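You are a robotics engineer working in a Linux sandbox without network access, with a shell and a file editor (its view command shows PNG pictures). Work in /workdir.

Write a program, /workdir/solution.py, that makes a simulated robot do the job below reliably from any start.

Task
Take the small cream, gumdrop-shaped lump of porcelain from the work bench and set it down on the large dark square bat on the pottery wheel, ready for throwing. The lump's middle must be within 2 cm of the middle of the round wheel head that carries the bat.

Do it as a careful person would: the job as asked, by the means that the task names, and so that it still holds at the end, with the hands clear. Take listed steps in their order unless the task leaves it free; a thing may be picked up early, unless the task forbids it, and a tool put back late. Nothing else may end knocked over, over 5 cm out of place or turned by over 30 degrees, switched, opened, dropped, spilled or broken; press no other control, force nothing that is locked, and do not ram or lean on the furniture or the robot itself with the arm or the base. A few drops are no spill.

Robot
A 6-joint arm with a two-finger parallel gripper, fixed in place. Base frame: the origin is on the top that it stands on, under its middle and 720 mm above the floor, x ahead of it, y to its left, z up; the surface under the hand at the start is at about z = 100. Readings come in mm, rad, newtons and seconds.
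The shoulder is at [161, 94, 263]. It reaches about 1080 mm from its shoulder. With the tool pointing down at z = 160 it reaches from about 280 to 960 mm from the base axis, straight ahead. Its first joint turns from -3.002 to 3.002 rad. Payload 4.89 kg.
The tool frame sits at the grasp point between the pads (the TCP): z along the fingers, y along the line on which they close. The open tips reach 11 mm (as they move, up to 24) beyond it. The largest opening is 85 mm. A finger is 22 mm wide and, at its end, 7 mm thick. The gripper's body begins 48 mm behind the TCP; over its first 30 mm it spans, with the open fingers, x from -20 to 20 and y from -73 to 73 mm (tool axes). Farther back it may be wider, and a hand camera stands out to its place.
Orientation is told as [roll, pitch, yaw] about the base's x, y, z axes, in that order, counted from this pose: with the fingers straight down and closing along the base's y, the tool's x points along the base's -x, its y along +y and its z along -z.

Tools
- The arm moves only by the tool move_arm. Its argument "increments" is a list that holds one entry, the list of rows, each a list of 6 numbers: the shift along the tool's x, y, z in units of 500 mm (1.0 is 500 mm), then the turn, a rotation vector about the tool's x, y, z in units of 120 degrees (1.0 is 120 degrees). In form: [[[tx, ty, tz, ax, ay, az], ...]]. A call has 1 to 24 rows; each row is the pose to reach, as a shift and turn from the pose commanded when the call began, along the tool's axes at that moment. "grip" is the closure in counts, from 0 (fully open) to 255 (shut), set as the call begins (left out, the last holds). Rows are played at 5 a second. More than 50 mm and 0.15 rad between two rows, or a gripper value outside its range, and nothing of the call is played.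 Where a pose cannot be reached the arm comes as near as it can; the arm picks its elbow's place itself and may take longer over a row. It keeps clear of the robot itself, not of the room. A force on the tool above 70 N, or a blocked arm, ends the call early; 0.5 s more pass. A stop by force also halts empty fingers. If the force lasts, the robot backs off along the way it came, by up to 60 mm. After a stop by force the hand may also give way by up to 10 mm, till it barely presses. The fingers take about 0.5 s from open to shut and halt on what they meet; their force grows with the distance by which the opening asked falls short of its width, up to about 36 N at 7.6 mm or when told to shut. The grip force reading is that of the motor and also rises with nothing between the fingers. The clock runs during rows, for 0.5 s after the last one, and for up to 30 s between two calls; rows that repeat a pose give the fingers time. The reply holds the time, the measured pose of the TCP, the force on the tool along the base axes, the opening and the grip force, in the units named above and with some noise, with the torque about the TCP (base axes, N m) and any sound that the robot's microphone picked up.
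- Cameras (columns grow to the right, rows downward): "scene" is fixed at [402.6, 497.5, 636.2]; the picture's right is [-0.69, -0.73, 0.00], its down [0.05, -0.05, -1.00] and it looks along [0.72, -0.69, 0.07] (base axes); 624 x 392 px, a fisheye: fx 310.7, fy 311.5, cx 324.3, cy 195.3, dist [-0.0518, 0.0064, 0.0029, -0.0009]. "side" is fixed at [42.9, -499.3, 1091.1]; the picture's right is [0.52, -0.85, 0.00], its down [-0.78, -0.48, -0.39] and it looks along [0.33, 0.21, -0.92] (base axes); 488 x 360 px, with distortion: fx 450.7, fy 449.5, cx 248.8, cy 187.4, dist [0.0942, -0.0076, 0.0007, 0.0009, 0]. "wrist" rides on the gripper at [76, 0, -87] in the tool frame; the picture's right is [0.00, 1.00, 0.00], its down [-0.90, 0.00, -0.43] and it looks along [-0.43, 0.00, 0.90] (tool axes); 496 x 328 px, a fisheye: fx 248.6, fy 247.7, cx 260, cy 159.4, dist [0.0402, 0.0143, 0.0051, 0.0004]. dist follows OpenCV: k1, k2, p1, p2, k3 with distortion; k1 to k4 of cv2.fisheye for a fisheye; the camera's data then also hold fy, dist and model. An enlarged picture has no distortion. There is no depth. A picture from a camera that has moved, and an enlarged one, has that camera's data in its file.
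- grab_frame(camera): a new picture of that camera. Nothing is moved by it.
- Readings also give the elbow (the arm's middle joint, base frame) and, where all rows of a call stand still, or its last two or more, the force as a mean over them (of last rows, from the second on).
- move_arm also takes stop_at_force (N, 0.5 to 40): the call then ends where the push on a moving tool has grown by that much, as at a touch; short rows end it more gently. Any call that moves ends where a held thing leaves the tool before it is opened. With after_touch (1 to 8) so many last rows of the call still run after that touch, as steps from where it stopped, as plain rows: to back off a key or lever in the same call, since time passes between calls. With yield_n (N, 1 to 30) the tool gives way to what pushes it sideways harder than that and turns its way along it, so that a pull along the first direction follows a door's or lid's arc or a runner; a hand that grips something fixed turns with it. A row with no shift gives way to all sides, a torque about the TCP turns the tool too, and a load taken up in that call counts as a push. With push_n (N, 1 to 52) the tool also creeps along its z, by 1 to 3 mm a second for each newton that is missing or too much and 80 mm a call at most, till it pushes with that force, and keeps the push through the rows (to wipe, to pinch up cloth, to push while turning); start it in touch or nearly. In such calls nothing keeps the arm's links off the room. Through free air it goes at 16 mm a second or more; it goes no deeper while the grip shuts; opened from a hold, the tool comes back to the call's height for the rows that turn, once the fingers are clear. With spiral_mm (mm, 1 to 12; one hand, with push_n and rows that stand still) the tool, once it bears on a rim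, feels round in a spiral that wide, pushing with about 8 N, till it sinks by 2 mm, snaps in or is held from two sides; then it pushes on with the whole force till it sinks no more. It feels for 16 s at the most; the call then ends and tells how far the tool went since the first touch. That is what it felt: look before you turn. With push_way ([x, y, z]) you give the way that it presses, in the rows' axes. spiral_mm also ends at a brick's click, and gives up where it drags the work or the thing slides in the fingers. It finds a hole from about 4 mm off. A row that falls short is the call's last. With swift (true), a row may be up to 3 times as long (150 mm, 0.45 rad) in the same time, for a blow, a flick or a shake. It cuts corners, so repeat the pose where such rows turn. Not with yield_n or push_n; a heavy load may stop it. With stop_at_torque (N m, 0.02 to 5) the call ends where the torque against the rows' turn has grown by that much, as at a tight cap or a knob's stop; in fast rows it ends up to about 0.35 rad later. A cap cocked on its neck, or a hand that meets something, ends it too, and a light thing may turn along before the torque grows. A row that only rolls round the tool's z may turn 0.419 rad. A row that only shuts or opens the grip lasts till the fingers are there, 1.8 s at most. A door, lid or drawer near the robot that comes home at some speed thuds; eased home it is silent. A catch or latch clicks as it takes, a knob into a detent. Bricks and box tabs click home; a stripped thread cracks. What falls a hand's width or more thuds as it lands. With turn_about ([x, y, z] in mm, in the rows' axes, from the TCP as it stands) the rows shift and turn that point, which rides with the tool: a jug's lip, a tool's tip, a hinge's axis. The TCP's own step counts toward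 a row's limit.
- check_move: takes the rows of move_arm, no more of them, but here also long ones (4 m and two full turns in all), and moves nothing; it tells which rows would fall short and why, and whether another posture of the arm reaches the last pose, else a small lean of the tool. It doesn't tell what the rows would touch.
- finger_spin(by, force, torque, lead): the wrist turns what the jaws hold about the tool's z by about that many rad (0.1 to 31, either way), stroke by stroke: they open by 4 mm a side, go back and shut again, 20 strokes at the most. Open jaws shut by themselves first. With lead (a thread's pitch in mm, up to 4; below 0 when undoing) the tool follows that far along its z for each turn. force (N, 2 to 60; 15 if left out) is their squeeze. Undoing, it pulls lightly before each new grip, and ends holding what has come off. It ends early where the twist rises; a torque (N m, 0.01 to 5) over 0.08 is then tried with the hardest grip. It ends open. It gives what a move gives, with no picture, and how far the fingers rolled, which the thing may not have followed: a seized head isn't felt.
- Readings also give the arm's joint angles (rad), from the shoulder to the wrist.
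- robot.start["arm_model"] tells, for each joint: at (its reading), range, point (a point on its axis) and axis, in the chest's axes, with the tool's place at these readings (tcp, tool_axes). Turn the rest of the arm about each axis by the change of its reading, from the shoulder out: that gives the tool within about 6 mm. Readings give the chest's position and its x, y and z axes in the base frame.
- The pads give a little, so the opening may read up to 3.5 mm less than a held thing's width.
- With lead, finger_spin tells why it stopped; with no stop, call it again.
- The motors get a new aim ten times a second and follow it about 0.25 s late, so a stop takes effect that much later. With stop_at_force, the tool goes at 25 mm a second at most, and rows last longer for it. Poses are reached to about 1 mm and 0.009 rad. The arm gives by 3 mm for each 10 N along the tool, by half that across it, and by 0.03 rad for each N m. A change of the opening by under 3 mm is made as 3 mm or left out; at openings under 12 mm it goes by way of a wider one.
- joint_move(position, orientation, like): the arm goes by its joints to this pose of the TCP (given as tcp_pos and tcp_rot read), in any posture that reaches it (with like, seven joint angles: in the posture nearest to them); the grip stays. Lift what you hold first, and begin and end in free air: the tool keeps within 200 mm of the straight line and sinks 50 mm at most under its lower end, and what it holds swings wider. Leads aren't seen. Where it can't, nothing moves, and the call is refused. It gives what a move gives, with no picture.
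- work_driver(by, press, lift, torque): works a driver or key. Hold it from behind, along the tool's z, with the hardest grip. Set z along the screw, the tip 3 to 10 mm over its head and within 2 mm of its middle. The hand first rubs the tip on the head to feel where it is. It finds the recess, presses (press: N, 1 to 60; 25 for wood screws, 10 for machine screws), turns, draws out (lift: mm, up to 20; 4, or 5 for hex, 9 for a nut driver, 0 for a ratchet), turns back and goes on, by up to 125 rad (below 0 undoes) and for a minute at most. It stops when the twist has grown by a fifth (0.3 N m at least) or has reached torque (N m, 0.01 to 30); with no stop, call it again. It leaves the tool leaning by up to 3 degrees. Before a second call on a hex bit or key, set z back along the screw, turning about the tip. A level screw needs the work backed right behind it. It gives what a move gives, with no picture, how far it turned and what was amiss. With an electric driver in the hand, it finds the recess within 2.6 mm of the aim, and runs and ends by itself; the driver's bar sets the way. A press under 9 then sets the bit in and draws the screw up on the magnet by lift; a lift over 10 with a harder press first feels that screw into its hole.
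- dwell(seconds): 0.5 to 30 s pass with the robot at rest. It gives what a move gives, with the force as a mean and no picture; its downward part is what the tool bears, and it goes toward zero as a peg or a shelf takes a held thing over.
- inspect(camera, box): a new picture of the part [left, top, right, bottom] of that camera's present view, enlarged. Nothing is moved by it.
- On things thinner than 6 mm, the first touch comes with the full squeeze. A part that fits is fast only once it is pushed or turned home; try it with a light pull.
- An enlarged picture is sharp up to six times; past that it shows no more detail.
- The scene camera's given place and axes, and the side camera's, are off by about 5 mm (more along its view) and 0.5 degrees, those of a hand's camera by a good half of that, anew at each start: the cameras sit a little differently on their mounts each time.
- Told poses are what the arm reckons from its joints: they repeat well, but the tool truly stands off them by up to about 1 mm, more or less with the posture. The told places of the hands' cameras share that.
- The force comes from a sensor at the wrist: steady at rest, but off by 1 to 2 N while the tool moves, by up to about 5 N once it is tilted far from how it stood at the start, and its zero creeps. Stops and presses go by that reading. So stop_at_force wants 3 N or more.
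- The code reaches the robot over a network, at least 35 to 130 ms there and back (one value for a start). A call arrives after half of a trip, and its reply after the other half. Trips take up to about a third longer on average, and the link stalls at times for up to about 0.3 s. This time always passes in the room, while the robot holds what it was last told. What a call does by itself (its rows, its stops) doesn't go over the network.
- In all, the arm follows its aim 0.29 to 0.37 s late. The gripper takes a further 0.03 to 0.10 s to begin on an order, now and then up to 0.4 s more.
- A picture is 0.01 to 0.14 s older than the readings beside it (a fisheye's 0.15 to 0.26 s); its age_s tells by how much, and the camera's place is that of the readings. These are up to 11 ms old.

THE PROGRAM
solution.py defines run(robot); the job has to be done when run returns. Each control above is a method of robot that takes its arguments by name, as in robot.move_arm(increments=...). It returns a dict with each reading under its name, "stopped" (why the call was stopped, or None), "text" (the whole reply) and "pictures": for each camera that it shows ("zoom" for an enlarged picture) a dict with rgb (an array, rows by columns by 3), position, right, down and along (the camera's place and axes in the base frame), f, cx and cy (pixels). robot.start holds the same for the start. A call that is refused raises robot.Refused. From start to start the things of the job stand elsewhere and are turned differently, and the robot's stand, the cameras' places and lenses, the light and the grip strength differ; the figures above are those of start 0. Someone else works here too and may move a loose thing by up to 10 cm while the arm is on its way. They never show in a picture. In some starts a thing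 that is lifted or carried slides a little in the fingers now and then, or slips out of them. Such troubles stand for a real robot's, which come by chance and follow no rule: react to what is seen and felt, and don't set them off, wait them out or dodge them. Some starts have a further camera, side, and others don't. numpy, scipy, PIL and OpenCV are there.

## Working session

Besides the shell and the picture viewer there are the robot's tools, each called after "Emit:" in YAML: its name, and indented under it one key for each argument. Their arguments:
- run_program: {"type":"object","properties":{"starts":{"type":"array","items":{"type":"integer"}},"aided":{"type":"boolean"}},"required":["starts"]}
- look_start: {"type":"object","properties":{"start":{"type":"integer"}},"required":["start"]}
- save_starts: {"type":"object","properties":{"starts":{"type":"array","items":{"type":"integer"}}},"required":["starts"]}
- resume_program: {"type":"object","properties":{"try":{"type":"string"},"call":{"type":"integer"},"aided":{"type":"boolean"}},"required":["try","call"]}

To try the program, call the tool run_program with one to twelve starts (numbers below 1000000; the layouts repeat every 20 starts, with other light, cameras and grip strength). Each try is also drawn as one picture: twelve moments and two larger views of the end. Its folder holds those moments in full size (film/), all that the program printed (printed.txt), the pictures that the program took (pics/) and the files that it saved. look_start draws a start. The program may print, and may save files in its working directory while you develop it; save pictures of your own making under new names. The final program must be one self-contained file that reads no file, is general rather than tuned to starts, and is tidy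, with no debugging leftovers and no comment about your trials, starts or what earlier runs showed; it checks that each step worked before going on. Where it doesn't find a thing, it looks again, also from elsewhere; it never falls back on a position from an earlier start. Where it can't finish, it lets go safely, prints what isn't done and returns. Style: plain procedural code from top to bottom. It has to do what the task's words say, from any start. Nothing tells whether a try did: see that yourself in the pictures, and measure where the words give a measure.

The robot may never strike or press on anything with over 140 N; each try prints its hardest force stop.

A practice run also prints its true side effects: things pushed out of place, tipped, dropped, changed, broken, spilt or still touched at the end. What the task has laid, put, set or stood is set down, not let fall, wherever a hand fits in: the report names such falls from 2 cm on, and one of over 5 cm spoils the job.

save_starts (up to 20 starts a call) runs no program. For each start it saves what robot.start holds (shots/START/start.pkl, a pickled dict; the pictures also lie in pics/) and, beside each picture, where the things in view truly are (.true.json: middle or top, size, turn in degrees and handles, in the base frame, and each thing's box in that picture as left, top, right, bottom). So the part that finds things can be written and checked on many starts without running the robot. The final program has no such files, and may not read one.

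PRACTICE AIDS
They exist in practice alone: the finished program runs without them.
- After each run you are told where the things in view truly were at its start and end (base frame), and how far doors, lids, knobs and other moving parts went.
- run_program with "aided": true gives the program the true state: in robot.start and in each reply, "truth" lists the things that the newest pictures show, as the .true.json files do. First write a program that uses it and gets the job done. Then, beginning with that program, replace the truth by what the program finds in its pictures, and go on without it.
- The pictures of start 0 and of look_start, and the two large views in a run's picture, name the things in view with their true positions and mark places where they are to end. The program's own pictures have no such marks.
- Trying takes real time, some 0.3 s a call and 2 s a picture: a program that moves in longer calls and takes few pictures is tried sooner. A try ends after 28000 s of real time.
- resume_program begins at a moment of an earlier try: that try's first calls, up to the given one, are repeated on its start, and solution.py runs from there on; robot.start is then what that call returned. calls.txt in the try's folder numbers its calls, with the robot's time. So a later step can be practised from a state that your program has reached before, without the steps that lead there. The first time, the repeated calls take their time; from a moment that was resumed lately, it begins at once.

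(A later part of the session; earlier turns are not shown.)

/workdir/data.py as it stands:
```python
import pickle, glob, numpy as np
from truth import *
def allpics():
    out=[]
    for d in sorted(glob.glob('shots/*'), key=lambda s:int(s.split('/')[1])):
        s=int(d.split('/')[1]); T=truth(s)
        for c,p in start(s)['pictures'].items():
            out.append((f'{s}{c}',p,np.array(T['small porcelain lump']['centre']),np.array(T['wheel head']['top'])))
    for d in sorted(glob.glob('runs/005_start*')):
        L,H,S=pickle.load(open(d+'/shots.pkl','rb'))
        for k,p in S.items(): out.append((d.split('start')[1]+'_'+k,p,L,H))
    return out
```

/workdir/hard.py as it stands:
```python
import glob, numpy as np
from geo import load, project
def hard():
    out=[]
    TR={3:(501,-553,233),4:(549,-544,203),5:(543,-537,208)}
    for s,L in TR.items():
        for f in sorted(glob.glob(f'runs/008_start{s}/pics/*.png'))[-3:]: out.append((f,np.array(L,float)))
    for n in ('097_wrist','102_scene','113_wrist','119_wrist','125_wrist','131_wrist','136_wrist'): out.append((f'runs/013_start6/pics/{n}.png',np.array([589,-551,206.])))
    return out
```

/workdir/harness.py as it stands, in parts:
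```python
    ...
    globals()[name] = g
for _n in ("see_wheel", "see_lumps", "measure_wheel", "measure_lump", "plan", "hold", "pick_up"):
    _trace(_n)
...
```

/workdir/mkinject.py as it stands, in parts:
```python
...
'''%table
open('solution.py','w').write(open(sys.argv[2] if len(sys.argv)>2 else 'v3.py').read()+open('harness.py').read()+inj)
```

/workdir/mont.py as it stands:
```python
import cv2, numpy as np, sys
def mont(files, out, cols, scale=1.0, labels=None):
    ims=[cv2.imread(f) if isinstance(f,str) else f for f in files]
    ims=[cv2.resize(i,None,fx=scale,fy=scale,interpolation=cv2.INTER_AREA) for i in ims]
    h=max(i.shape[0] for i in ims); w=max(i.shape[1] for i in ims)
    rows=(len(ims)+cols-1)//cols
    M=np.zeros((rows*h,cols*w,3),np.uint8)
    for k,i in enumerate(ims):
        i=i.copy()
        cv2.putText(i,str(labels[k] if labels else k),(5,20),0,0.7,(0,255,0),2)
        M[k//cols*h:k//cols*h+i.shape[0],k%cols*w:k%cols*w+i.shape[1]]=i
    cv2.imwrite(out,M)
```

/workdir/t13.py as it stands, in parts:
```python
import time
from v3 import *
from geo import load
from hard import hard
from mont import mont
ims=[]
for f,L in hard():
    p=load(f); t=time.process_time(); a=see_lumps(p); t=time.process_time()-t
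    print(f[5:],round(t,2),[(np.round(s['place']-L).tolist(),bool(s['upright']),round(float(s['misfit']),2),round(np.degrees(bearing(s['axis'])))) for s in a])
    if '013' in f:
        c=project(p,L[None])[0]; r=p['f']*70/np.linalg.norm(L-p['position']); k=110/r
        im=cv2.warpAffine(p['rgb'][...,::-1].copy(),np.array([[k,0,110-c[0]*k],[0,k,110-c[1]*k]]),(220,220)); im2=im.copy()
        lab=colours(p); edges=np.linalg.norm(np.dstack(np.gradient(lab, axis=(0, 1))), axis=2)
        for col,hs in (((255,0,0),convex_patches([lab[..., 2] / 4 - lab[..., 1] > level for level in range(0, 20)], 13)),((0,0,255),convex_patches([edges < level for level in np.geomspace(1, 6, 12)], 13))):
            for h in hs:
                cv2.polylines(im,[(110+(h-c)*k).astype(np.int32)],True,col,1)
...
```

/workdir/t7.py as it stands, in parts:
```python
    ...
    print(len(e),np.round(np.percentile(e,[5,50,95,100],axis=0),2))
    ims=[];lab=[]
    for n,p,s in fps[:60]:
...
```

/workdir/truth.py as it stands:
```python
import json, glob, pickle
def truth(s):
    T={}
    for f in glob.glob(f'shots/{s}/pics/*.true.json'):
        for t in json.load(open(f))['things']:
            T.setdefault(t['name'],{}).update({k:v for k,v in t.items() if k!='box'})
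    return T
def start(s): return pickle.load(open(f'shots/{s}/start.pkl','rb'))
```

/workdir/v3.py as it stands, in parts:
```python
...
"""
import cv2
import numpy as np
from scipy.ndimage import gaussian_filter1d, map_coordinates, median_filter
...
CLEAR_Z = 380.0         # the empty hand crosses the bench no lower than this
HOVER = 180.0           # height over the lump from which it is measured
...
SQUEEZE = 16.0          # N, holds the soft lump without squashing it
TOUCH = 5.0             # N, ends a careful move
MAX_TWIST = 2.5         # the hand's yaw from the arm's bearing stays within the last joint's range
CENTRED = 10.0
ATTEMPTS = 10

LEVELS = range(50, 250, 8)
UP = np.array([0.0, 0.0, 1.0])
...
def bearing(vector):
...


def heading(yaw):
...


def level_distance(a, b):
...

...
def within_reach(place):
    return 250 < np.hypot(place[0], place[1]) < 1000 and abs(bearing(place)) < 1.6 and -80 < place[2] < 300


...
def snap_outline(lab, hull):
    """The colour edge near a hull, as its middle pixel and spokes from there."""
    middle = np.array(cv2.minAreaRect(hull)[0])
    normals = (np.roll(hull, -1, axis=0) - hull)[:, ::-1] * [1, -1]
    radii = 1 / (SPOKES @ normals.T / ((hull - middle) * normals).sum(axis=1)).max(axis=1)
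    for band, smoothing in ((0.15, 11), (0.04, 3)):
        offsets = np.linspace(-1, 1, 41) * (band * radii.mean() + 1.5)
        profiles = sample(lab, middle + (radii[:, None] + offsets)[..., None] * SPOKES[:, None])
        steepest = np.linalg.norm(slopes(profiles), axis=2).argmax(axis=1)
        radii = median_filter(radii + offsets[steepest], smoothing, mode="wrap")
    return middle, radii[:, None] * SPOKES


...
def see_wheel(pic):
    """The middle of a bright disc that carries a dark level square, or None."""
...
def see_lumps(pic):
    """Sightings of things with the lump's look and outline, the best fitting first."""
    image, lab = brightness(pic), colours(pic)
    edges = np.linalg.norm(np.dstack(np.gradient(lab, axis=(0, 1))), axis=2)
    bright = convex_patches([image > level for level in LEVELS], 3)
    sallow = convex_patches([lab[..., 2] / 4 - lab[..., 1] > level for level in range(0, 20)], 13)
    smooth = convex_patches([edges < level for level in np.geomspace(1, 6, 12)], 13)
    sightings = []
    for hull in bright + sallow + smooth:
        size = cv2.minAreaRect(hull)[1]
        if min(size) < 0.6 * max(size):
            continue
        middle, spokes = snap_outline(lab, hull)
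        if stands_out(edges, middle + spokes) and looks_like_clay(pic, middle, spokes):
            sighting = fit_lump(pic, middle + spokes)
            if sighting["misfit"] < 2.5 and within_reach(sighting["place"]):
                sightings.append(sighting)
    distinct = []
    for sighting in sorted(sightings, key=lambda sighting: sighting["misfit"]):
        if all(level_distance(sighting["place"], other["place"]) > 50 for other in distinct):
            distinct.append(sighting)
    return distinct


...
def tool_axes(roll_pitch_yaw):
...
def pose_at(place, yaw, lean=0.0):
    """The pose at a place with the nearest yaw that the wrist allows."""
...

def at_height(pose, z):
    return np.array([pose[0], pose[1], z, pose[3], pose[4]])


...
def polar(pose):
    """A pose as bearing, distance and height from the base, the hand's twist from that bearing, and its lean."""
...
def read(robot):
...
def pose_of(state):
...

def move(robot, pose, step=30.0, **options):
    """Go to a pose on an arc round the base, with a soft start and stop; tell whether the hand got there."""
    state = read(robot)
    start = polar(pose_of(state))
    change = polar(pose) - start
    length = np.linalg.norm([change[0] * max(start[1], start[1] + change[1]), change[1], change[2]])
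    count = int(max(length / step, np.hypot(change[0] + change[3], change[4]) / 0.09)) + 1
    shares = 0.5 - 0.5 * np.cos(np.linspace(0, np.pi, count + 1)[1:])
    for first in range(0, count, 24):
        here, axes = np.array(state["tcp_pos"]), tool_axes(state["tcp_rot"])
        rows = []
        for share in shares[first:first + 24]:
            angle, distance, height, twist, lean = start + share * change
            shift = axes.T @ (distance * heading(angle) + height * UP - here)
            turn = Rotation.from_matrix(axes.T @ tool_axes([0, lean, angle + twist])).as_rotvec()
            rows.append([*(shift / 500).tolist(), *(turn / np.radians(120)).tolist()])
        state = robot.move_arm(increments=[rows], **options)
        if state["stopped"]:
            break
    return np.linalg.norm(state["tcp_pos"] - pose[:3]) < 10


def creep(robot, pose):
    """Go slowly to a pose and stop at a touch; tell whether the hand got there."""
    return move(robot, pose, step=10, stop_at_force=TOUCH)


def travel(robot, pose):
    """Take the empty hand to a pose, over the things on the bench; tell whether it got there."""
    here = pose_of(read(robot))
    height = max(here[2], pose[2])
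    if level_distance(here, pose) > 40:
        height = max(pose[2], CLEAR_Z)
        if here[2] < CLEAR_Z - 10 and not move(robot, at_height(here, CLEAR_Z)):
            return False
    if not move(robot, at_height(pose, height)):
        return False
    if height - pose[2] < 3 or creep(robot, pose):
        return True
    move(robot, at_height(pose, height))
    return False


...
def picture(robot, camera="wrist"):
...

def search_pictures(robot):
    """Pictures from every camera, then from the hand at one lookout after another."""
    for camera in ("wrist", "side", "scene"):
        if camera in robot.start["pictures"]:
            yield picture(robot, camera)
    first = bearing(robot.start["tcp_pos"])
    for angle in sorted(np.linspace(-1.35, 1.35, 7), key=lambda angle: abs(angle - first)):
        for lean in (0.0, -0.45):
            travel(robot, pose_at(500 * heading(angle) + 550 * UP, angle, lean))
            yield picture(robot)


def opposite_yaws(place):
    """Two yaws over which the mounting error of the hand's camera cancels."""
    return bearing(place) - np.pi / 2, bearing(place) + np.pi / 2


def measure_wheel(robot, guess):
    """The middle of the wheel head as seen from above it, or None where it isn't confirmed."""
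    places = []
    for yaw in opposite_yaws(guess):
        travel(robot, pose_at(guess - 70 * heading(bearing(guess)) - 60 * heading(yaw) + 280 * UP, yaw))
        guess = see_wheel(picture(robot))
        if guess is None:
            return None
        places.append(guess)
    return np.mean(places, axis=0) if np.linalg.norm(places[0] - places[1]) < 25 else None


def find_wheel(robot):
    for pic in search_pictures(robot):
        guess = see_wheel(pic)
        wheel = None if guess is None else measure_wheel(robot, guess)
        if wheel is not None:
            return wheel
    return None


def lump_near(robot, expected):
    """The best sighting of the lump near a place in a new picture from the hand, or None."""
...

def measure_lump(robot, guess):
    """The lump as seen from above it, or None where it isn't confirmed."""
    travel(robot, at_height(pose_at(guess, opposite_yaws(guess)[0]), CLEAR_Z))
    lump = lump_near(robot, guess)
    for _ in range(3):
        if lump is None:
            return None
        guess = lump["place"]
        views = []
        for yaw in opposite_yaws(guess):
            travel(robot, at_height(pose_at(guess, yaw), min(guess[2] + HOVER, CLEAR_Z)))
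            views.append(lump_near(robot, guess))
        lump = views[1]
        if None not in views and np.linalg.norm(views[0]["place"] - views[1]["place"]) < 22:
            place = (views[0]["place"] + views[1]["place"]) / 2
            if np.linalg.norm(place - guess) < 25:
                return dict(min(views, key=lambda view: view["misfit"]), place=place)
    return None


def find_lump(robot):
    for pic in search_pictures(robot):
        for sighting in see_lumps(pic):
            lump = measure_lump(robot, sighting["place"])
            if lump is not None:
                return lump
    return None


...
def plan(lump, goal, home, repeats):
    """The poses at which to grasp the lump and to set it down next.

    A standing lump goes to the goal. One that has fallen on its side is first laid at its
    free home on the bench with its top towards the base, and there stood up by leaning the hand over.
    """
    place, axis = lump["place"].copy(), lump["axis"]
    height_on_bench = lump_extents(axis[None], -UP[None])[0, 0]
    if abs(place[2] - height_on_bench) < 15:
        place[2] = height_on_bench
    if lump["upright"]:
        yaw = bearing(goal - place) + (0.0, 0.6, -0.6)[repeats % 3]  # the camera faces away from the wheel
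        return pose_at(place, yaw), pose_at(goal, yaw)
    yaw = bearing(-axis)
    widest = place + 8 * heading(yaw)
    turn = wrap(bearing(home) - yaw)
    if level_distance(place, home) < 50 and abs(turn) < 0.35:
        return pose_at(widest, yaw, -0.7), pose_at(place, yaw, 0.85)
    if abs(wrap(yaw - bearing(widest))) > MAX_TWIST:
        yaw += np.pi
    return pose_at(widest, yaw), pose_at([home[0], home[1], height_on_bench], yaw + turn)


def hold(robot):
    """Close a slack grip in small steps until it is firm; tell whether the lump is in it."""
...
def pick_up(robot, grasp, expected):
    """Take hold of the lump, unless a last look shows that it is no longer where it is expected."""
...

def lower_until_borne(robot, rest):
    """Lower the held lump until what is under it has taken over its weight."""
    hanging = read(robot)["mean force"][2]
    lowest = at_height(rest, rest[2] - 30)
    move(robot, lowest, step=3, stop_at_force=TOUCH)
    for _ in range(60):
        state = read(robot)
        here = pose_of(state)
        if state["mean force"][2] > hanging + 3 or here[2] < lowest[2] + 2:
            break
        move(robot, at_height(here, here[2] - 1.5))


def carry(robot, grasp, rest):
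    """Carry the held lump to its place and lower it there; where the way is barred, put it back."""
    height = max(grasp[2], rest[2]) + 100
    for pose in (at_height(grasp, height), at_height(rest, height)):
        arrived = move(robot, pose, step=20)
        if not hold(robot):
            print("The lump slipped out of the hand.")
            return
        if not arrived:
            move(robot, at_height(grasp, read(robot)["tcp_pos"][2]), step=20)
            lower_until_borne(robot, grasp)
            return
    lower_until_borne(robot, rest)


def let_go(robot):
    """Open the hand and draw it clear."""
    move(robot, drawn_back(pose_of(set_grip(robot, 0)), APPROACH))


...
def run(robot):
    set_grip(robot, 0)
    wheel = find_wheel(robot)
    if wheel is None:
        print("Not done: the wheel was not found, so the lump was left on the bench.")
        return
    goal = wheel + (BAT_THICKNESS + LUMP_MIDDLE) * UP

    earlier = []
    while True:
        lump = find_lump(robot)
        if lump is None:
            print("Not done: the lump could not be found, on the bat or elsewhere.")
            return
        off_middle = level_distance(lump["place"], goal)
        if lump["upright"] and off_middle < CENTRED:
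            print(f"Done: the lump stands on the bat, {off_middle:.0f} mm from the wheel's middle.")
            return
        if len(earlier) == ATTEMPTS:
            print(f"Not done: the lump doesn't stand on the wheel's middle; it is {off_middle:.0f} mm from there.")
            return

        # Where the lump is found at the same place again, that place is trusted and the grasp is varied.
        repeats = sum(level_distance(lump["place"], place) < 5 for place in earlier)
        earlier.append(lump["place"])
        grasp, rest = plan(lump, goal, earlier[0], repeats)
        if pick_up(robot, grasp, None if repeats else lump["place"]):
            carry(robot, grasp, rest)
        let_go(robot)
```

View /workdir/v/a.png

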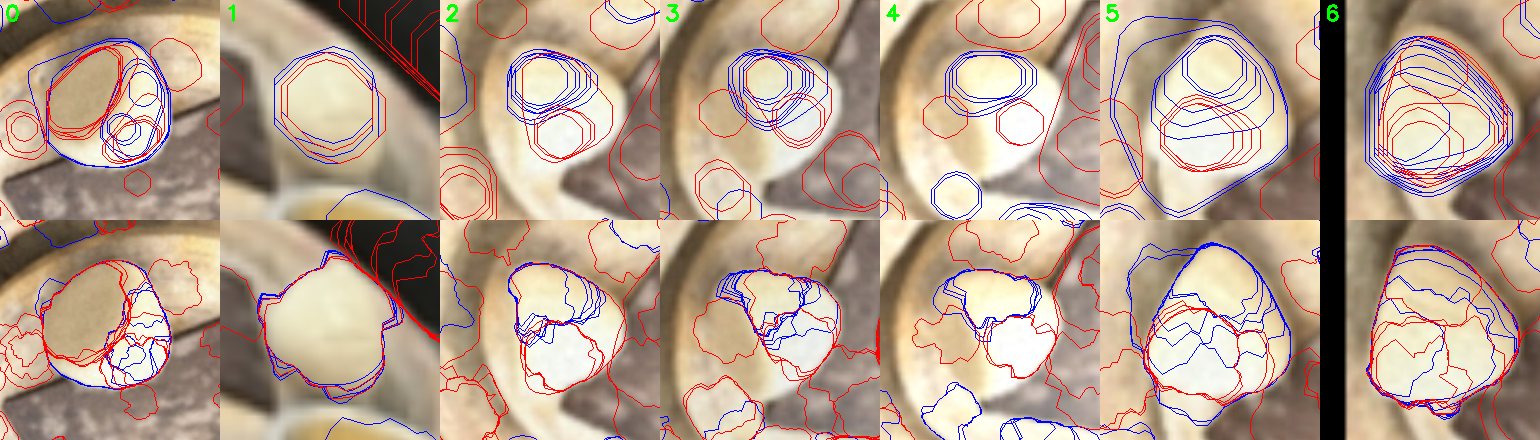

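```bash
cd /workdir && python - <<'EOF'
s=open('v3.py').read()
def sub(a,b,new):
    global s
    i=s.index(a); j=s.index(b,i); s=s[:i]+new+s[j:]
s=s.replace('''not move(robot, at_height(here, CLEAR_Z)):''','''not move(robot, above(here, CLEAR_Z, here[3])):''')
s=s.replace('''def at_height(pose, z):''','''def above(place, z, yaw):
    return pose_at([place[0], place[1], z], yaw)


def at_height(pose, z):''')
sub('def search_pictures','def find_wheel','''def search_pictures(robot):
    """Pictures from every camera, then from the hand as it turns on the spot and as it goes round the base."""
    here = pose_of(read(robot))
    for camera in ("wrist", "side", "scene"):
        if camera in robot.start["pictures"]:
            yield picture(robot, camera)
    lookouts = [above(here, max(here[2], CLEAR_Z), bearing(here) + twist) for twist in (2.4, 0.8, -0.8, -2.4)]
    for angle in sorted(np.linspace(-1.35, 1.35, 7), key=lambda angle: abs(angle - bearing(here))):
        lookouts += [pose_at(500 * heading(angle) + 550 * UP, angle, lean) for lean in (0.0, -0.45)]
    for lookout in lookouts:
        travel(robot, lookout)
        yield picture(robot)


def opposite_yaws(place, twist):
    """Two yaws over which the mounting error of the hand's camera cancels."""
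    return bearing(place) + twist, bearing(place) + twist + np.pi


def measure_wheel(robot, guess):
    """The middle of the wheel head as seen from above it, or None where it isn't confirmed."""
    places = []
    for yaw in opposite_yaws(guess, -np.pi / 2):
        travel(robot, pose_at(guess - 70 * heading(bearing(guess)) - 60 * heading(yaw) + 280 * UP, yaw))
        guess = see_wheel(picture(robot))
        if guess is None:
            return None
        places.append(guess)
    return np.mean(places, axis=0) if np.linalg.norm(places[0] - places[1]) < AGREEMENT else None


''')
sub('def measure_lump','def find_lump','''def measure_lump(robot, guess):
    """The lump as seen from close above it, or None where it isn't confirmed.

    The hand comes down from its clear height only once two views agree on the lump's place.
    """
    height = CLEAR_Z
    for twist in np.radians([90, -90, 135, -135, 90]):
        views = []
        for yaw in opposite_yaws(guess, twist):
            travel(robot, above(guess, height, yaw))
            views.append(lump_near(robot, guess))
        places = [view["place"] for view in views if view is not None]
        if not places:
            return None
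        if len(places) < 2 or np.linalg.norm(places[0] - places[1]) > AGREEMENT:
            guess, height = places[-1], CLEAR_Z
            continue
        place = np.mean(places, axis=0)
        if level_distance(place, guess) < 30 and height < place[2] + HOVER + 30:
            return dict(min(views, key=lambda view: view["misfit"]), place=place)
        guess, height = place, min(place[2] + HOVER, CLEAR_Z)
    return None


''')
s=s.replace('''CENTRED = 10.0
''','''AGREEMENT = 28.0        # two views of the same thing differ by less than this
CENTRED = 10.0          # the lump counts as centred within this of the wheel's middle
''')
s=s.replace("abs(place[2] - height_on_bench) < 15","abs(place[2] - height_on_bench) < 20")
s=s.replace("pose_at([home[0], home[1], height_on_bench], yaw + turn)","above(home, height_on_bench, yaw + turn)")
sub('def lower_until_borne','def let_go','''def lower_until_borne(robot, rest):
    """Lower the lump until what is under it has taken over its weight; tell whether it is still in the hand."""
    hanging = read(robot)["mean force"][2]
    lowest = at_height(rest, rest[2] - 30)
    move(robot, lowest, step=3, stop_at_force=TOUCH)
    for _ in range(60):
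        state = read(robot)
        here = pose_of(state)
        if state["mean force"][2] > hanging + 3 or here[2] < lowest[2] + 2:
            break
        move(robot, at_height(here, here[2] - 1.5))
    return state["grip_force"] > 0.25 * SQUEEZE


def carry(robot, grasp, rest):
    """Carry the lump to its place, or back where the way is barred; tell whether it was lowered at its place."""
    height = max(grasp[2], rest[2]) + 100
    for pose in (at_height(grasp, height), at_height(rest, height)):
        arrived = move(robot, pose, step=20)
        if not hold(robot):
            return False
        if not arrived:
            move(robot, at_height(grasp, read(robot)["tcp_pos"][2]), step=20)
            lower_until_borne(robot, grasp)
            return False
    return lower_until_borne(robot, rest)


''')
s=s[:s.index('    earlier = []')]+'''    earlier = []
    set_down = False
    while True:
        lump = find_lump(robot)
        if lump is None:
            print("Not done: the lump was not found, on the bat or elsewhere.")
            return
        off_middle = level_distance(lump["place"], goal)
        if set_down and lump["upright"] and off_middle < CENTRED:
            print(f"Done: the lump stands on the bat, {off_middle:.0f} mm from the wheel's middle.")
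            return
        if len(earlier) == ATTEMPTS:
            print(f"Not done: the lump could not be stood on the wheel's middle; it is {off_middle:.0f} mm away.")
            return

        # Where the lump is found at the same place again, that place is trusted and the grasp is varied.
        repeats = sum(level_distance(lump["place"], place) < 5 for place in earlier)
        earlier.append(lump["place"])
        grasp, rest = plan(lump, goal, earlier[0], repeats)
        set_down = pick_up(robot, grasp, None if repeats else lump["place"]) and carry(robot, grasp, rest)
        let_go(robot)
'''
open('v3.py','w').write(s)
h=open('harness.py').read().replace('"hold", "pick_up")','"hold", "pick_up", "carry")')
open('harness.py','w').write(h)
EOF
sed -i 's/^            m,sp=s\[.dbg.\].*//' t7.py; python - <<'EOF'
s=open('/workdir/t7.py').read()
s=s[:s.index('    ims=[];lab=[]')]+"    for n,p,x in fps: print('FP',n,x['place'].round(),round(x['misfit'],2),x['upright'])\n"
open('/workdir/t7.py','w').write(s)
EOF
python t7.py | grep -v ^drop
```

```text
wheel differs 11scene [ 653.60847022 -508.03817818  170.92020041] None
wheel differs 12scene None [ 713.36127867 -511.7065227   169.49590926]
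hits 146 136 fp 22 of 205 time 0.4223272353121951
lying on upright [('1000side', np.float64(0.81))]
[[ 1.48 -1.69  0.34  1.12 -3.2   0.44]
 [ 5.55  9.58  0.57  5.17  6.78  0.63]
 [14.69 28.79  0.71 13.03 26.76  0.89]
 [21.45 37.5   0.81 41.73 33.52  2.91]]
71 [[ 1.44 -9.14  1.06 -9.21]
 [ 5.35 -1.49  5.57 -1.28]
 [13.62  8.66 14.24 10.69]
 [31.51 26.99 27.26 24.77]]
FP 4wrist [ 427. -755.  233.] 2.36 False
FP 6scene [ 799. -370.  203.] 1.03 False
FP 6scene [ 842. -471.  164.] 1.17 False
FP 6scene [ 585. -275.  172.] 1.83 False
FP 6scene [ 824. -413.  188.] 1.86 False
FP 7scene [ 762. -349.  236.] 1.26 False
FP 9wrist [ 417. -709.  225.] 2.21 False
FP 19scene [ 752. -239.  295.] 2.13 True
FP 21scene [ 728. -301.  266.] 1.65 False
FP 1001wrist [ 402. -615.  290.] 2.15 False
FP 1002wrist [ 449. -616.  252.] 2.38 False
FP 1003scene [ 813. -383.  199.] 1.68 False
FP 777708wrist [ 523. -449.  277.] 2.11 False
FP 777709wrist [ 396. -676.  275.] 0.87 False
FP 15_l450 [ 604. -393.  216.] 2.22 True
FP 18_l450 [ 617. -390.  202.] 1.54 False
FP 18_l450 [ 446. -779.  235.] 1.99 False
FP 2_l450 [ 575. -406.  244.] 2.02 True
FP 8_l450 [ 441. -779.  240.] 1.65 False
FP drop1_111 [ 439. -731.  216.] 1.21 False
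FP drop1_116 [ 419. -732.  278.] 1.12 False
FP drop5_107 [ 606. -528.  297.] 2.08 False
```

```bash
cd /workdir && sed -i 's/sighting\["misfit"\] < 2.5/sighting["misfit"] < 1.6/; s/-80 < place\[2\] < 300/-80 < place[2] < 270/' v3.py && python mkinject.py "{0:dict(shift=(100,0),at=5),1:dict(shift=(0,-100),at=5,noside=1),2:dict(shift=(-100,0),at=4),3:dict(shift=(20,15),at=5),4:dict(shift=(70,70),at=2,noside=1),5:dict(high=12),6:dict(drop=(2,0.6)),7:dict(high=20),8:dict(drop=(2,0.55))}" && python -c "import solution"; rm -f log.txt
```

```text
(no output)
```

Emit:
run_program:
  starts: [0,1,2,3,4,5,6,7,8]
  aided: true

```text
start 0: the program ran to its end; ended at 349 s after 204 calls; force stops 0; side effects: none; picture: runs/014_start0/film.png
truly, at the start (base frame, mm): small porcelain lump middle [191.0, -520.0, 30.0]; wheel head top [660.0, -509.0, 173.0], turned 180.0 degrees; water pail middle [408.0, -229.0, 187.0], turned 180.0 degrees; wheel speed knob middle [615.0, -222.0, 116.0], turned to 0.0 degrees (shut 0.0, open 200.0); wheel direction switch middle [697.0, -203.0, 108.0], turned to 14.0 degrees (shut 14.0, open -14.0); wheel power switch middle [756.0, -188.0, 108.0], turned to 14.0 degrees (shut 14.0, open -14.0); square bat middle [660.0, -509.0, 178.0], turned -155.0 degrees; wheel head middle [660.0, -509.0, 164.0], turned to -0.0 degrees (shut 0.0, open 360.0)
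truly, at the end (base frame, mm): small porcelain lump middle [662.0, -508.0, 212.0]; wheel head top [660.0, -509.0, 173.0], turned 180.0 degrees; square bat middle [660.0, -509.0, 178.0], turned -155.0 degrees; wheel head middle [660.0, -509.0, 164.0], turned to 0.0 degrees (shut 0.0, open 360.0); wheel speed knob middle [615.0, -222.0, 116.0], turned to 0.0 degrees (shut 0.0, open 200.0); wheel direction switch middle [697.0, -203.0, 108.0], turned to 14.0 degrees (shut 14.0, open -14.0); wheel power switch middle [756.0, -188.0, 108.0], turned to 14.0 degrees (shut 14.0, open -14.0); water pail middle [408.0, -229.0, 187.0], turned 180.0 degrees
truly, parts that move: wheel speed knob turns from 0 (shut) to 200 (open) degrees: 0 at the start, 0 to 0 on the way, 0 at the end; wheel direction switch turns from 14 (shut) to -14 (open) degrees: 14 at the start, 14 to 14 on the way, 14 at the end; wheel power switch turns from 14 (shut) to -14 (open) degrees: 14 at the start, 14 to 14 on the way, 14 at the end; wheel head turns from 0 (shut) to 360 (open) degrees: -0 at the start, -0 to -0 on the way, 0 at the end; clay scale tare button slides from 0 (shut) to 2 (open) mm: -0 at the start, -0 to -0 on the way, -0 at the end
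Done: the lump stands on the bat, 1 mm from the wheel's middle.

start 1: the program ran to its end; ended at 448 s after 278 calls; force stops 0; side effects: none; picture: runs/014_start1/film.png
truly, at the start (base frame, mm): small porcelain lump middle [191.0, -520.0, 30.0]; wheel head top [661.0, -509.0, 173.0], turned 180.0 degrees; water pail middle [408.0, -228.0, 187.0], turned -180.0 degrees; wheel speed knob middle [615.0, -222.0, 116.0], turned to 0.0 degrees (shut 0.0, open 200.0)
truly, at the end (base frame, mm): small porcelain lump middle [660.0, -510.0, 212.0]; wheel head top [661.0, -509.0, 173.0], turned 180.0 degrees; square bat middle [661.0, -509.0, 178.0], turned -155.0 degrees; wheel head middle [661.0, -509.0, 164.0], turned to -0.0 degrees (shut 0.0, open 360.0); wheel speed knob middle [615.0, -222.0, 116.0], turned to 0.0 degrees (shut 0.0, open 200.0); wheel direction switch middle [697.0, -203.0, 108.0], turned to 14.0 degrees (shut 14.0, open -14.0); water pail middle [408.0, -228.0, 187.0], turned -180.0 degrees; wheel power switch middle [756.0, -188.0, 108.0], turned to 14.0 degrees (shut 14.0, open -14.0)
truly, parts that move: wheel speed knob turns from 0 (shut) to 200 (open) degrees: 0 at the start, 0 to 0 on the way, 0 at the end; wheel head turns from 0 (shut) to 360 (open) degrees: -0 at the start, -0 to -0 on the way, -0 at the end; wheel direction switch turns from 14 (shut) to -14 (open) degrees: 14 at the start, 14 to 14 on the way, 14 at the end; wheel power switch turns from 14 (shut) to -14 (open) degrees: 14 at the start, 14 to 14 on the way, 14 at the end; clay scale tare button slides from 0 (shut) to 2 (open) mm: -0 at the start, -0 to -0 on the way, -0 at the end
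Done: the lump stands on the bat, 1 mm from the wheel's middle.

start 2: the program ran to its end; ended at 317 s after 187 calls; force stops 0; side effects: none; picture: runs/014_start2/film.png
truly, at the start (base frame, mm): small porcelain lump middle [241.0, -520.0, 30.0]; wheel head top [711.0, -509.0, 173.0], turned 180.0 degrees; water pail middle [458.0, -228.0, 187.0], turned -180.0 degrees; wheel speed knob middle [665.0, -222.0, 116.0], turned to 0.0 degrees (shut 0.0, open 200.0); wheel direction switch middle [747.0, -203.0, 108.0], turned to 14.0 degrees (shut 14.0, open -14.0); wheel power switch middle [806.0, -188.0, 108.0], turned to 14.0 degrees (shut 14.0, open -14.0)
truly, at the end (base frame, mm): small porcelain lump middle [711.0, -508.0, 212.0]; square bat middle [711.0, -509.0, 178.0], turned -154.0 degrees; wheel head middle [711.0, -509.0, 164.0], turned to 0.0 degrees (shut 0.0, open 360.0); wheel speed knob middle [665.0, -222.0, 116.0], turned to 0.0 degrees (shut 0.0, open 200.0); wheel direction switch middle [747.0, -203.0, 108.0], turned to 14.0 degrees (shut 14.0, open -14.0); water pail middle [458.0, -228.0, 187.0], turned -180.0 degrees; wheel power switch middle [806.0, -188.0, 108.0], turned to 14.0 degrees (shut 14.0, open -14.0)
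truly, parts that move: wheel speed knob turns from 0 (shut) to 200 (open) degrees: 0 at the start, 0 to 0 on the way, 0 at the end; wheel direction switch turns from 14 (shut) to -14 (open) degrees: 14 at the start, 14 to 14 on the way, 14 at the end; wheel power switch turns from 14 (shut) to -14 (open) degrees: 14 at the start, 14 to 14 on the way, 14 at the end; wheel head turns from 0 (shut) to 360 (open) degrees: -0 at the start, -0 to -0 on the way, 0 at the end; clay scale tare button slides from 0 (shut) to 2 (open) mm: -0 at the start, -0 to -0 on the way, -0 at the end; wheel head turns from 0 (shut) to 360 (open) degrees: 0 at the start, 0 to 0 on the way, 0 at the end
Done: the lump stands on the bat, 1 mm from the wheel's middle.

start 3: the program ran to its end; ended at 338 s after 199 calls; force stops 0; side effects: none; picture: runs/014_start3/film.png
truly, at the start (base frame, mm): small porcelain lump middle [241.0, -520.0, 30.0]; wheel head top [710.0, -509.0, 173.0], turned 180.0 degrees; water pail middle [458.0, -229.0, 187.0], turned 180.0 degrees; wheel speed knob middle [665.0, -222.0, 116.0], turned to 0.0 degrees (shut 0.0, open 200.0); square bat middle [710.0, -509.0, 178.0], turned -155.0 degrees; wheel head middle [710.0, -509.0, 164.0], turned to -0.0 degrees (shut 0.0, open 360.0); wheel direction switch middle [747.0, -203.0, 108.0], turned to 14.0 degrees (shut 14.0, open -14.0); wheel power switch middle [806.0, -188.0, 108.0], turned to 14.0 degrees (shut 14.0, open -14.0)
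truly, at the end (base frame, mm): small porcelain lump middle [710.0, -508.0, 212.0]; wheel head top [710.0, -509.0, 173.0], turned 180.0 degrees; square bat middle [710.0, -509.0, 178.0], turned -155.0 degrees; wheel head middle [710.0, -509.0, 164.0], turned to 0.0 degrees (shut 0.0, open 360.0); wheel speed knob middle [665.0, -222.0, 116.0], turned to 0.0 degrees (shut 0.0, open 200.0); wheel direction switch middle [747.0, -203.0, 108.0], turned to 14.0 degrees (shut 14.0, open -14.0); water pail middle [458.0, -229.0, 187.0], turned 180.0 degrees; wheel power switch middle [806.0, -188.0, 108.0], turned to 14.0 degrees (shut 14.0, open -14.0)
truly, parts that move: wheel speed knob turns from 0 (shut) to 200 (open) degrees: 0 at the start, 0 to 0 on the way, 0 at the end; wheel head turns from 0 (shut) to 360 (open) degrees: -0 at the start, -0 to -0 on the way, 0 at the end; wheel direction switch turns from 14 (shut) to -14 (open) degrees: 14 at the start, 14 to 14 on the way, 14 at the end; wheel power switch turns from 14 (shut) to -14 (open) degrees: 14 at the start, 14 to 14 on the way, 14 at the end; clay scale tare button slides from 0 (shut) to 2 (open) mm: -0 at the start, -0 to -0 on the way, -0 at the end
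Done: the lump stands on the bat, 2 mm from the wheel's middle.

start 4: the program ran to its end; ended at 290 s after 173 calls; force stops 0; side effects: none; picture: runs/014_start4/film.png
truly, at the start (base frame, mm): small porcelain lump middle [241.0, -520.0, 30.0]; wheel head top [711.0, -509.0, 173.0], turned 180.0 degrees; water pail middle [458.0, -228.0, 187.0], turned -180.0 degrees; pottery wheel plug middle [250.0, -713.0, 70.0], turned -180.0 degrees
truly, at the end (base frame, mm): small porcelain lump middle [711.0, -508.0, 212.0]; wheel head top [711.0, -509.0, 173.0], turned -180.0 degrees; square bat middle [711.0, -509.0, 178.0], turned -154.0 degrees; wheel head middle [711.0, -509.0, 164.0], turned to 0.0 degrees (shut 0.0, open 360.0); wheel speed knob middle [665.0, -222.0, 116.0], turned to 0.0 degrees (shut 0.0, open 200.0); wheel direction switch middle [747.0, -203.0, 108.0], turned to 14.0 degrees (shut 14.0, open -14.0); water pail middle [458.0, -228.0, 187.0], turned -180.0 degrees; wheel power switch middle [806.0, -188.0, 108.0], turned to 14.0 degrees (shut 14.0, open -14.0)
truly, parts that move: wheel head turns from 0 (shut) to 360 (open) degrees: -0 at the start, -0 to -0 on the way, 0 at the end; wheel speed knob turns from 0 (shut) to 200 (open) degrees: 0 at the start, 0 to 0 on the way, 0 at the end; wheel direction switch turns from 14 (shut) to -14 (open) degrees: 14 at the start, 14 to 14 on the way, 14 at the end; wheel power switch turns from 14 (shut) to -14 (open) degrees: 14 at the start, 14 to 14 on the way, 14 at the end; clay scale tare button slides from 0 (shut) to 2 (open) mm: -0 at the start, -0 to -0 on the way, -0 at the end
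Done: the lump stands on the bat, 1 mm from the wheel's middle.

start 5: the program ran to its end; ended at 170 s after 108 calls; force stops 0; side effects: none; picture: runs/014_start5/film.png
truly, at the start (base frame, mm): small porcelain lump middle [241.0, -520.0, 30.0]; wheel head top [710.0, -509.0, 173.0], turned 180.0 degrees; water pail middle [458.0, -229.0, 187.0], turned 180.0 degrees; wheel speed knob middle [665.0, -222.0, 116.0], turned to 0.0 degrees (shut 0.0, open 200.0); wheel direction switch middle [747.0, -203.0, 108.0], turned to 14.0 degrees (shut 14.0, open -14.0)
truly, at the end (base frame, mm): small porcelain lump middle [711.0, -508.0, 212.0]; wheel head top [710.0, -509.0, 173.0], turned 180.0 degrees; square bat middle [710.0, -509.0, 178.0], turned -155.0 degrees; wheel head middle [710.0, -509.0, 164.0], turned to 0.0 degrees (shut 0.0, open 360.0); wheel speed knob middle [665.0, -222.0, 116.0], turned to 0.0 degrees (shut 0.0, open 200.0); wheel direction switch middle [747.0, -203.0, 108.0], turned to 14.0 degrees (shut 14.0, open -14.0); water pail middle [458.0, -229.0, 187.0], turned 180.0 degrees; wheel power switch middle [806.0, -188.0, 108.0], turned to 14.0 degrees (shut 14.0, open -14.0)
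truly, parts that move: wheel speed knob turns from 0 (shut) to 200 (open) degrees: 0 at the start, 0 to 0 on the way, 0 at the end; wheel direction switch turns from 14 (shut) to -14 (open) degrees: 14 at the start, 14 to 14 on the way, 14 at the end; wheel head turns from 0 (shut) to 360 (open) degrees: -0 at the start, -0 to -0 on the way, 0 at the end; wheel power switch turns from 14 (shut) to -14 (open) degrees: 14 at the start, 14 to 14 on the way, 14 at the end; clay scale tare button slides from 0 (shut) to 2 (open) mm: -0 at the start, -0 to -0 on the way, -0 at the end
Done: the lump stands on the bat, 1 mm from the wheel's middle.

start 6: the program ran to its end; ended at 457 s after 272 calls; force stops 0; side effects: none; picture: runs/014_start6/film.png
truly, at the start (base frame, mm): small porcelain lump middle [241.0, -520.0, 30.0]; wheel head top [711.0, -509.0, 173.0], turned 180.0 degrees; water pail middle [458.0, -228.0, 187.0], turned -180.0 degrees; wheel speed knob middle [665.0, -222.0, 116.0], turned to 0.0 degrees (shut 0.0, open 200.0)
truly, at the end (base frame, mm): small porcelain lump middle [710.0, -509.0, 212.0]; wheel head top [711.0, -509.0, 173.0], turned -180.0 degrees; square bat middle [712.0, -509.0, 178.0], turned -154.0 degrees; wheel head middle [711.0, -509.0, 164.0], turned to 0.5 degrees (shut 0.0, open 360.0); wheel speed knob middle [665.0, -222.0, 116.0], turned to 0.0 degrees (shut 0.0, open 200.0); wheel direction switch middle [747.0, -203.0, 108.0], turned to 14.0 degrees (shut 14.0, open -14.0); water pail middle [458.0, -228.0, 187.0], turned -180.0 degrees; wheel power switch middle [806.0, -188.0, 108.0], turned to 14.0 degrees (shut 14.0, open -14.0)
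truly, parts that move: wheel speed knob turns from 0 (shut) to 200 (open) degrees: 0 at the start, 0 to 0 on the way, 0 at the end; wheel head turns from 0 (shut) to 360 (open) degrees: -0 at the start, -0 to 0.5 on the way, 0.5 at the end; wheel direction switch turns from 14 (shut) to -14 (open) degrees: 14 at the start, 14 to 14 on the way, 14 at the end; wheel power switch turns from 14 (shut) to -14 (open) degrees: 14 at the start, 14 to 14 on the way, 14 at the end; clay scale tare button slides from 0 (shut) to 2 (open) mm: -0 at the start, -0 to -0 on the way, -0 at the end
Done: the lump stands on the bat, 0 mm from the wheel's middle.

start 7: the program ran to its end; ended at 152 s after 98 calls; force stops 0; side effects: none; picture: runs/014_start7/film.png
truly, at the start (base frame, mm): small porcelain lump middle [241.0, -520.0, 30.0]; wheel head top [711.0, -509.0, 173.0], turned 180.0 degrees; water pail middle [458.0, -228.0, 187.0], turned -180.0 degrees; wheel speed knob middle [665.0, -222.0, 116.0], turned to 0.0 degrees (shut 0.0, open 200.0); wheel direction switch middle [747.0, -203.0, 108.0], turned to 14.0 degrees (shut 14.0, open -14.0); wheel power switch middle [806.0, -188.0, 108.0], turned to 14.0 degrees (shut 14.0, open -14.0); square bat middle [711.0, -509.0, 178.0], turned -154.0 degrees; wheel head middle [711.0, -509.0, 164.0], turned to -0.0 degrees (shut 0.0, open 360.0)
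truly, at the end (base frame, mm): small porcelain lump middle [713.0, -511.0, 212.0]; wheel head top [711.0, -509.0, 173.0], turned 180.0 degrees; square bat middle [710.0, -508.0, 178.0], turned -155.0 degrees; wheel head middle [711.0, -509.0, 164.0], turned to -0.0 degrees (shut 0.0, open 360.0); wheel speed knob middle [665.0, -222.0, 116.0], turned to 0.0 degrees (shut 0.0, open 200.0); wheel direction switch middle [747.0, -203.0, 108.0], turned to 14.0 degrees (shut 14.0, open -14.0); wheel power switch middle [806.0, -188.0, 108.0], turned to 14.0 degrees (shut 14.0, open -14.0); water pail middle [458.0, -228.0, 187.0], turned -180.0 degrees
truly, parts that move: wheel speed knob turns from 0 (shut) to 200 (open) degrees: 0 at the start, 0 to 0 on the way, 0 at the end; wheel direction switch turns from 14 (shut) to -14 (open) degrees: 14 at the start, 14 to 14 on the way, 14 at the end; wheel power switch turns from 14 (shut) to -14 (open) degrees: 14 at the start, 14 to 14 on the way, 14 at the end; wheel head turns from 0 (shut) to 360 (open) degrees: -0 at the start, -0 to -0 on the way, -0 at the end; clay scale tare button slides from 0 (shut) to 2 (open) mm: -0 at the start, -0 to -0 on the way, -0 at the end
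Done: the lump stands on the bat, 2 mm from the wheel's middle.

start 8: the program ran to its end; ended at 477 s after 296 calls; force stops 0; side effects: none; picture: runs/014_start8/film.png
truly, at the start (base frame, mm): small porcelain lump middle [241.0, -520.0, 30.0]; wheel head top [711.0, -509.0, 173.0], turned 180.0 degrees; water pail middle [458.0, -228.0, 187.0], turned -180.0 degrees
truly, at the end (base frame, mm): small porcelain lump middle [710.0, -509.0, 212.0]; wheel head top [711.0, -509.0, 173.0], turned -180.0 degrees; square bat middle [711.0, -509.0, 178.0], turned -154.0 degrees; wheel head middle [711.0, -509.0, 164.0], turned to 0.0 degrees (shut 0.0, open 360.0); wheel speed knob middle [665.0, -222.0, 116.0], turned to 0.0 degrees (shut 0.0, open 200.0); wheel direction switch middle [747.0, -203.0, 108.0], turned to 14.0 degrees (shut 14.0, open -14.0); water pail middle [458.0, -228.0, 187.0], turned -180.0 degrees; wheel power switch middle [806.0, -188.0, 108.0], turned to 14.0 degrees (shut 14.0, open -14.0)
truly, parts that move: wheel head turns from 0 (shut) to 360 (open) degrees: -0 at the start, -0 to -0 on the way, 0 at the end; wheel speed knob turns from 0 (shut) to 200 (open) degrees: 0 at the start, 0 to 0 on the way, 0 at the end; wheel direction switch turns from 14 (shut) to -14 (open) degrees: 14 at the start, 14 to 14 on the way, 14 at the end; wheel power switch turns from 14 (shut) to -14 (open) degrees: 14 at the start, 14 to 14 on the way, 14 at the end; clay scale tare button slides from 0 (shut) to 2 (open) mm: -0 at the start, -0 to -0 on the way, -0 at the end
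Done: the lump stands on the bat, 1 mm from the wheel's middle.
```

```bash
cd /workdir && for s in 0 1 2 3 4 5 6 7 8; do echo == $s; sed -n '/\*\*\*/,$p' runs/014_start$s/log.txt | grep -E 'measure_lump|pick_up|short|\*\*\*' | grep -vE 'short of \[[0-9.]+, -5[01][0-9.]+, 1[78]' | cut -c1-130; done; grep -E 'grip [1-9]|hold' runs/014_start7/log.txt
```

```text
== 0
  *** MOVED by (100, 0)
 217.2 pick_up([191.17, -521.73, 29.5, 0.02, 0.0], [191.2, -521.7, 31.4]) -> False
 271.0 measure_lump([290.7, -523.4, 28.8]) -> {[291.1, -520.6, 31.2] U az0 m0.71}
 296.3 pick_up([291.1, -520.63, 29.5, 0.03, 0.0], [291.1, -520.6, 31.2]) -> True
 349.1 measure_lump([664.8, -511.8, 209.0]) -> {[662.8, -509.0, 214.2] U az0 m0.61}
== 1
  *** MOVED by (0, -100)
 257.9 pick_up([190.84, -520.67, 29.5, 0.02, 0.0], [190.8, -520.7, 33.7]) -> False
 308.9 measure_lump([188.4, -618.3, 32.0]) -> {[190.9, -620.9, 33.6] U az0 m0.69}
       short of [190.92, -620.93, 29.5, 0.23, 0.0] at [191.0, -621.4, 56.2]
 325.7 pick_up([190.92, -620.93, 29.5, 0.23, 0.0], [190.9, -620.9, 33.6]) -> False
 373.6 measure_lump([188.2, -620.6, 30.8]) -> {[190.9, -620.7, 33.5] U az0 m0.74}
 397.4 pick_up([190.9, -620.71, 29.5, 0.83, 0.0], None) -> True
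 448.3 measure_lump([658.2, -511.3, 214.5]) -> {[660.6, -510.1, 215.2] U az0 m0.44}
== 2
  *** MOVED by (-100, 0)
 234.7 measure_lump([238.0, -516.0, 38.3]) -> {[142.0, -520.8, 39.6] U az0 m0.59}
 260.2 pick_up([142.03, -520.8, 29.5, 0.02, 0.0], [142.0, -520.8, 39.6]) -> True
 316.9 measure_lump([705.5, -509.4, 218.6]) -> {[711.9, -508.9, 223.4] U az0 m0.56}
== 3
  *** MOVED by (20, 15)
 205.0 pick_up([240.95, -519.52, 29.5, 0.02, 0.0], [240.9, -519.5, 30.6]) -> False
 255.9 measure_lump([261.6, -502.9, 27.4]) -> {[262.1, -503.4, 30.6] U az0 m0.71}
 283.1 pick_up([262.12, -503.4, 29.5, -0.01, 0.0], [262.1, -503.4, 30.6]) -> True
 337.7 measure_lump([710.4, -506.1, 207.8]) -> {[710.2, -507.2, 213.3] U az0 m0.56}
== 4
  *** MOVED by (70, 70)
 208.7 measure_lump([239.7, -517.6, 40.5]) -> {[310.8, -447.7, 33.0] U az0 m0.38}
 237.7 pick_up([310.8, -447.73, 29.5, -0.15, 0.0], [310.8, -447.7, 33.0]) -> True
 289.8 measure_lump([708.2, -506.0, 209.9]) -> {[710.0, -506.8, 216.1] U az0 m0.63}
== 5
== 6
  *** DROP at [510.9, -554.9, 310.1]
 150.2 measure_lump([583.8, -557.1, 218.6]) -> {[589.8, -557.4, 211.1] L az54 m0.59}
 175.3 pick_up([585.11, -563.83, 211.11, -2.2, 0.0], [589.8, -557.4, 211.1]) -> True
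       short of [241.11, -520.03, 5.46, -1.14, 0.0] at [241.5, -520.5, 41.9]
 258.8 measure_lump([240.6, -510.5, 31.5]) -> {[239.7, -511.4, 38.8] L az114 m0.33}
 299.0 pick_up([242.97, -518.74, 35.46, -1.15, -0.7], [239.7, -511.4, 38.8]) -> True
       short of [239.71, -511.43, 5.46, -1.15, 0.85] at [240.5, -512.2, 28.9]
 379.8 measure_lump([246.6, -521.2, 29.7]) -> {[245.5, -520.0, 35.1] U az0 m0.57}
 404.7 pick_up([245.49, -519.98, 29.5, 0.62, 0.0], None) -> True
 457.3 measure_lump([710.0, -509.4, 215.3]) -> {[711.0, -509.0, 216.2] U az0 m0.51}
== 7
== 8
  *** DROP at [484.8, -556.5, 310.5]
 169.9 measure_lump([383.4, -604.6, 47.6]) -> {[383.1, -605.6, 39.8] L az174 m0.37}
 195.9 pick_up([391.04, -606.46, 35.46, -0.1, 0.0], [383.1, -605.6, 39.8]) -> True
       short of [240.36, -520.21, 5.46, -1.14, 0.0] at [240.9, -520.9, 38.8]
 269.0 measure_lump([237.8, -512.2, 32.4]) -> {[238.1, -513.4, 40.4] L az114 m0.32}
 308.5 pick_up([241.38, -520.68, 35.46, -1.15, -0.7], [238.1, -513.4, 40.4]) -> True
       short of [238.12, -513.37, 5.46, -1.15, 0.85] at [238.7, -514.1, 28.8]
 387.2 measure_lump([241.4, -524.8, 29.7]) -> {[241.4, -522.8, 36.6] U az0 m0.63}
 409.8 pick_up([241.4, -522.83, 29.5, 0.63, 0.0], None) -> True
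 477.4 measure_lump([709.0, -511.1, 216.4]) -> {[709.7, -509.4, 216.3] U az0 m0.44}
       grip 18 79.2 0.1 z 49.5 [0.1, -0.3, 0.4]
       grip 28 75.9 0.0 z 49.5 [0.1, 0.1, 0.5]
       grip 38 72.0 0.0 z 49.4 [-0.1, -0.3, 0.6]
       grip 48 69.7 1.1 z 49.7 [0.0, 1.3, 1.4]
       grip 58 67.2 4.9 z 49.9 [0.1, 1.6, 3.5]
       grip 68 64.7 10.9 z 50.7 [0.5, 0.8, 3.2]
       grip 78 63.3 17.3 z 50.9 [-0.2, 1.3, 5.7]
 100.5 hold() -> True
 105.9 hold() -> True
 115.0 hold() -> True
```

```bash
cd /workdir && python - <<'EOF'
s=open('v3.py').read()
def sub(a,b,new):
    global s
    i=s.index(a); j=s.index(b,i); s=s[:i]+new+s[j:]
sub('def move(robot','def creep','''def move(robot, pose, step=28.0, **options):
    """Go to a pose on an arc round the base, with soft starts and stops; tell whether the hand got there."""
    state = read(robot)
    start = polar(pose_of(state))
    change = polar(pose) - start
    length = np.linalg.norm([change[0] * max(start[1], start[1] + change[1]), change[1], change[2]])
    count = int(max(length / step, np.hypot(change[0] + change[3], change[4]) / 0.085)) + 1
    calls = math.ceil(count / MAX_ROWS)
    ease = 0.5 - 0.5 * np.cos(np.linspace(0, np.pi, math.ceil(count / calls) + 1)[1:])
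    for call in range(calls):
        here, axes = np.array(state["tcp_pos"]), tool_axes(state["tcp_rot"])
        rows = []
        for share in (call + ease) / calls:
            angle, distance, height, twist, lean = start + share * change
            shift = axes.T @ (distance * heading(angle) + height * UP - here)
            turn = Rotation.from_matrix(axes.T @ tool_axes([0, lean, angle + twist])).as_rotvec()
            rows.append([*(shift / 500).tolist(), *(turn / np.radians(120)).tolist()])
        try:
            state = robot.move_arm(increments=[rows], **options)
        except robot.Refused:
            break
        if state["stopped"]:
            break
    return np.linalg.norm(state["tcp_pos"] - pose[:3]) < 10


''')
s=s.replace('import cv2\n','import math\n\nimport cv2\n')
s=s.replace('ATTEMPTS = 10\n','MAX_ROWS = 24\nATTEMPTS = 10\n')
s=s.replace('''    middle = np.array(cv2.minAreaRect(hull)[0])
''','''    moments = cv2.moments(hull)
    middle = np.array([moments["m10"], moments["m01"]]) / moments["m00"]
''')
sub('def opposite_yaws','def find_wheel','''def measure_wheel(robot, guess):
    """The middle of the wheel head as seen from above it, or None where it isn't confirmed.

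    Views follow each other with the hand turned opposite ways, so that the camera's mounting error cancels.
    """
    last = None
    for twist in np.radians([-90, 90, 135, -45, -135, 45]):
        yaw = bearing(guess) + twist
        travel(robot, pose_at(guess - 70 * heading(bearing(guess)) - 60 * heading(yaw) + 280 * UP, yaw))
        place = see_wheel(picture(robot))
        if place is None:
            continue
        if last is not None and np.linalg.norm(place - last) < AGREEMENT:
            return (place + last) / 2
        guess = last = place
    return None


''')
s=s.replace('''        for yaw in opposite_yaws(guess, twist):
            travel(robot, above(guess, height, yaw))
''','''        for yaw in bearing(guess) + twist + np.array([0, np.pi]):
            travel(robot, above(guess, height, yaw))
''')
s=s.replace('''    The hand comes down from its clear height only once two views agree on the lump's place.
''','''    The hand comes down from its clear height only once two opposite views agree on the lump's place.
''')
open('v3.py','w').write(s)
EOF
python t13.py | grep -c 'False\|True'; python -c "
from truth import *
print([s for s in range(30) if truth(s)['small porcelain lump']['centre'][0]<200])"
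```

```text
10
[0, 1, 11, 20, 21]
```

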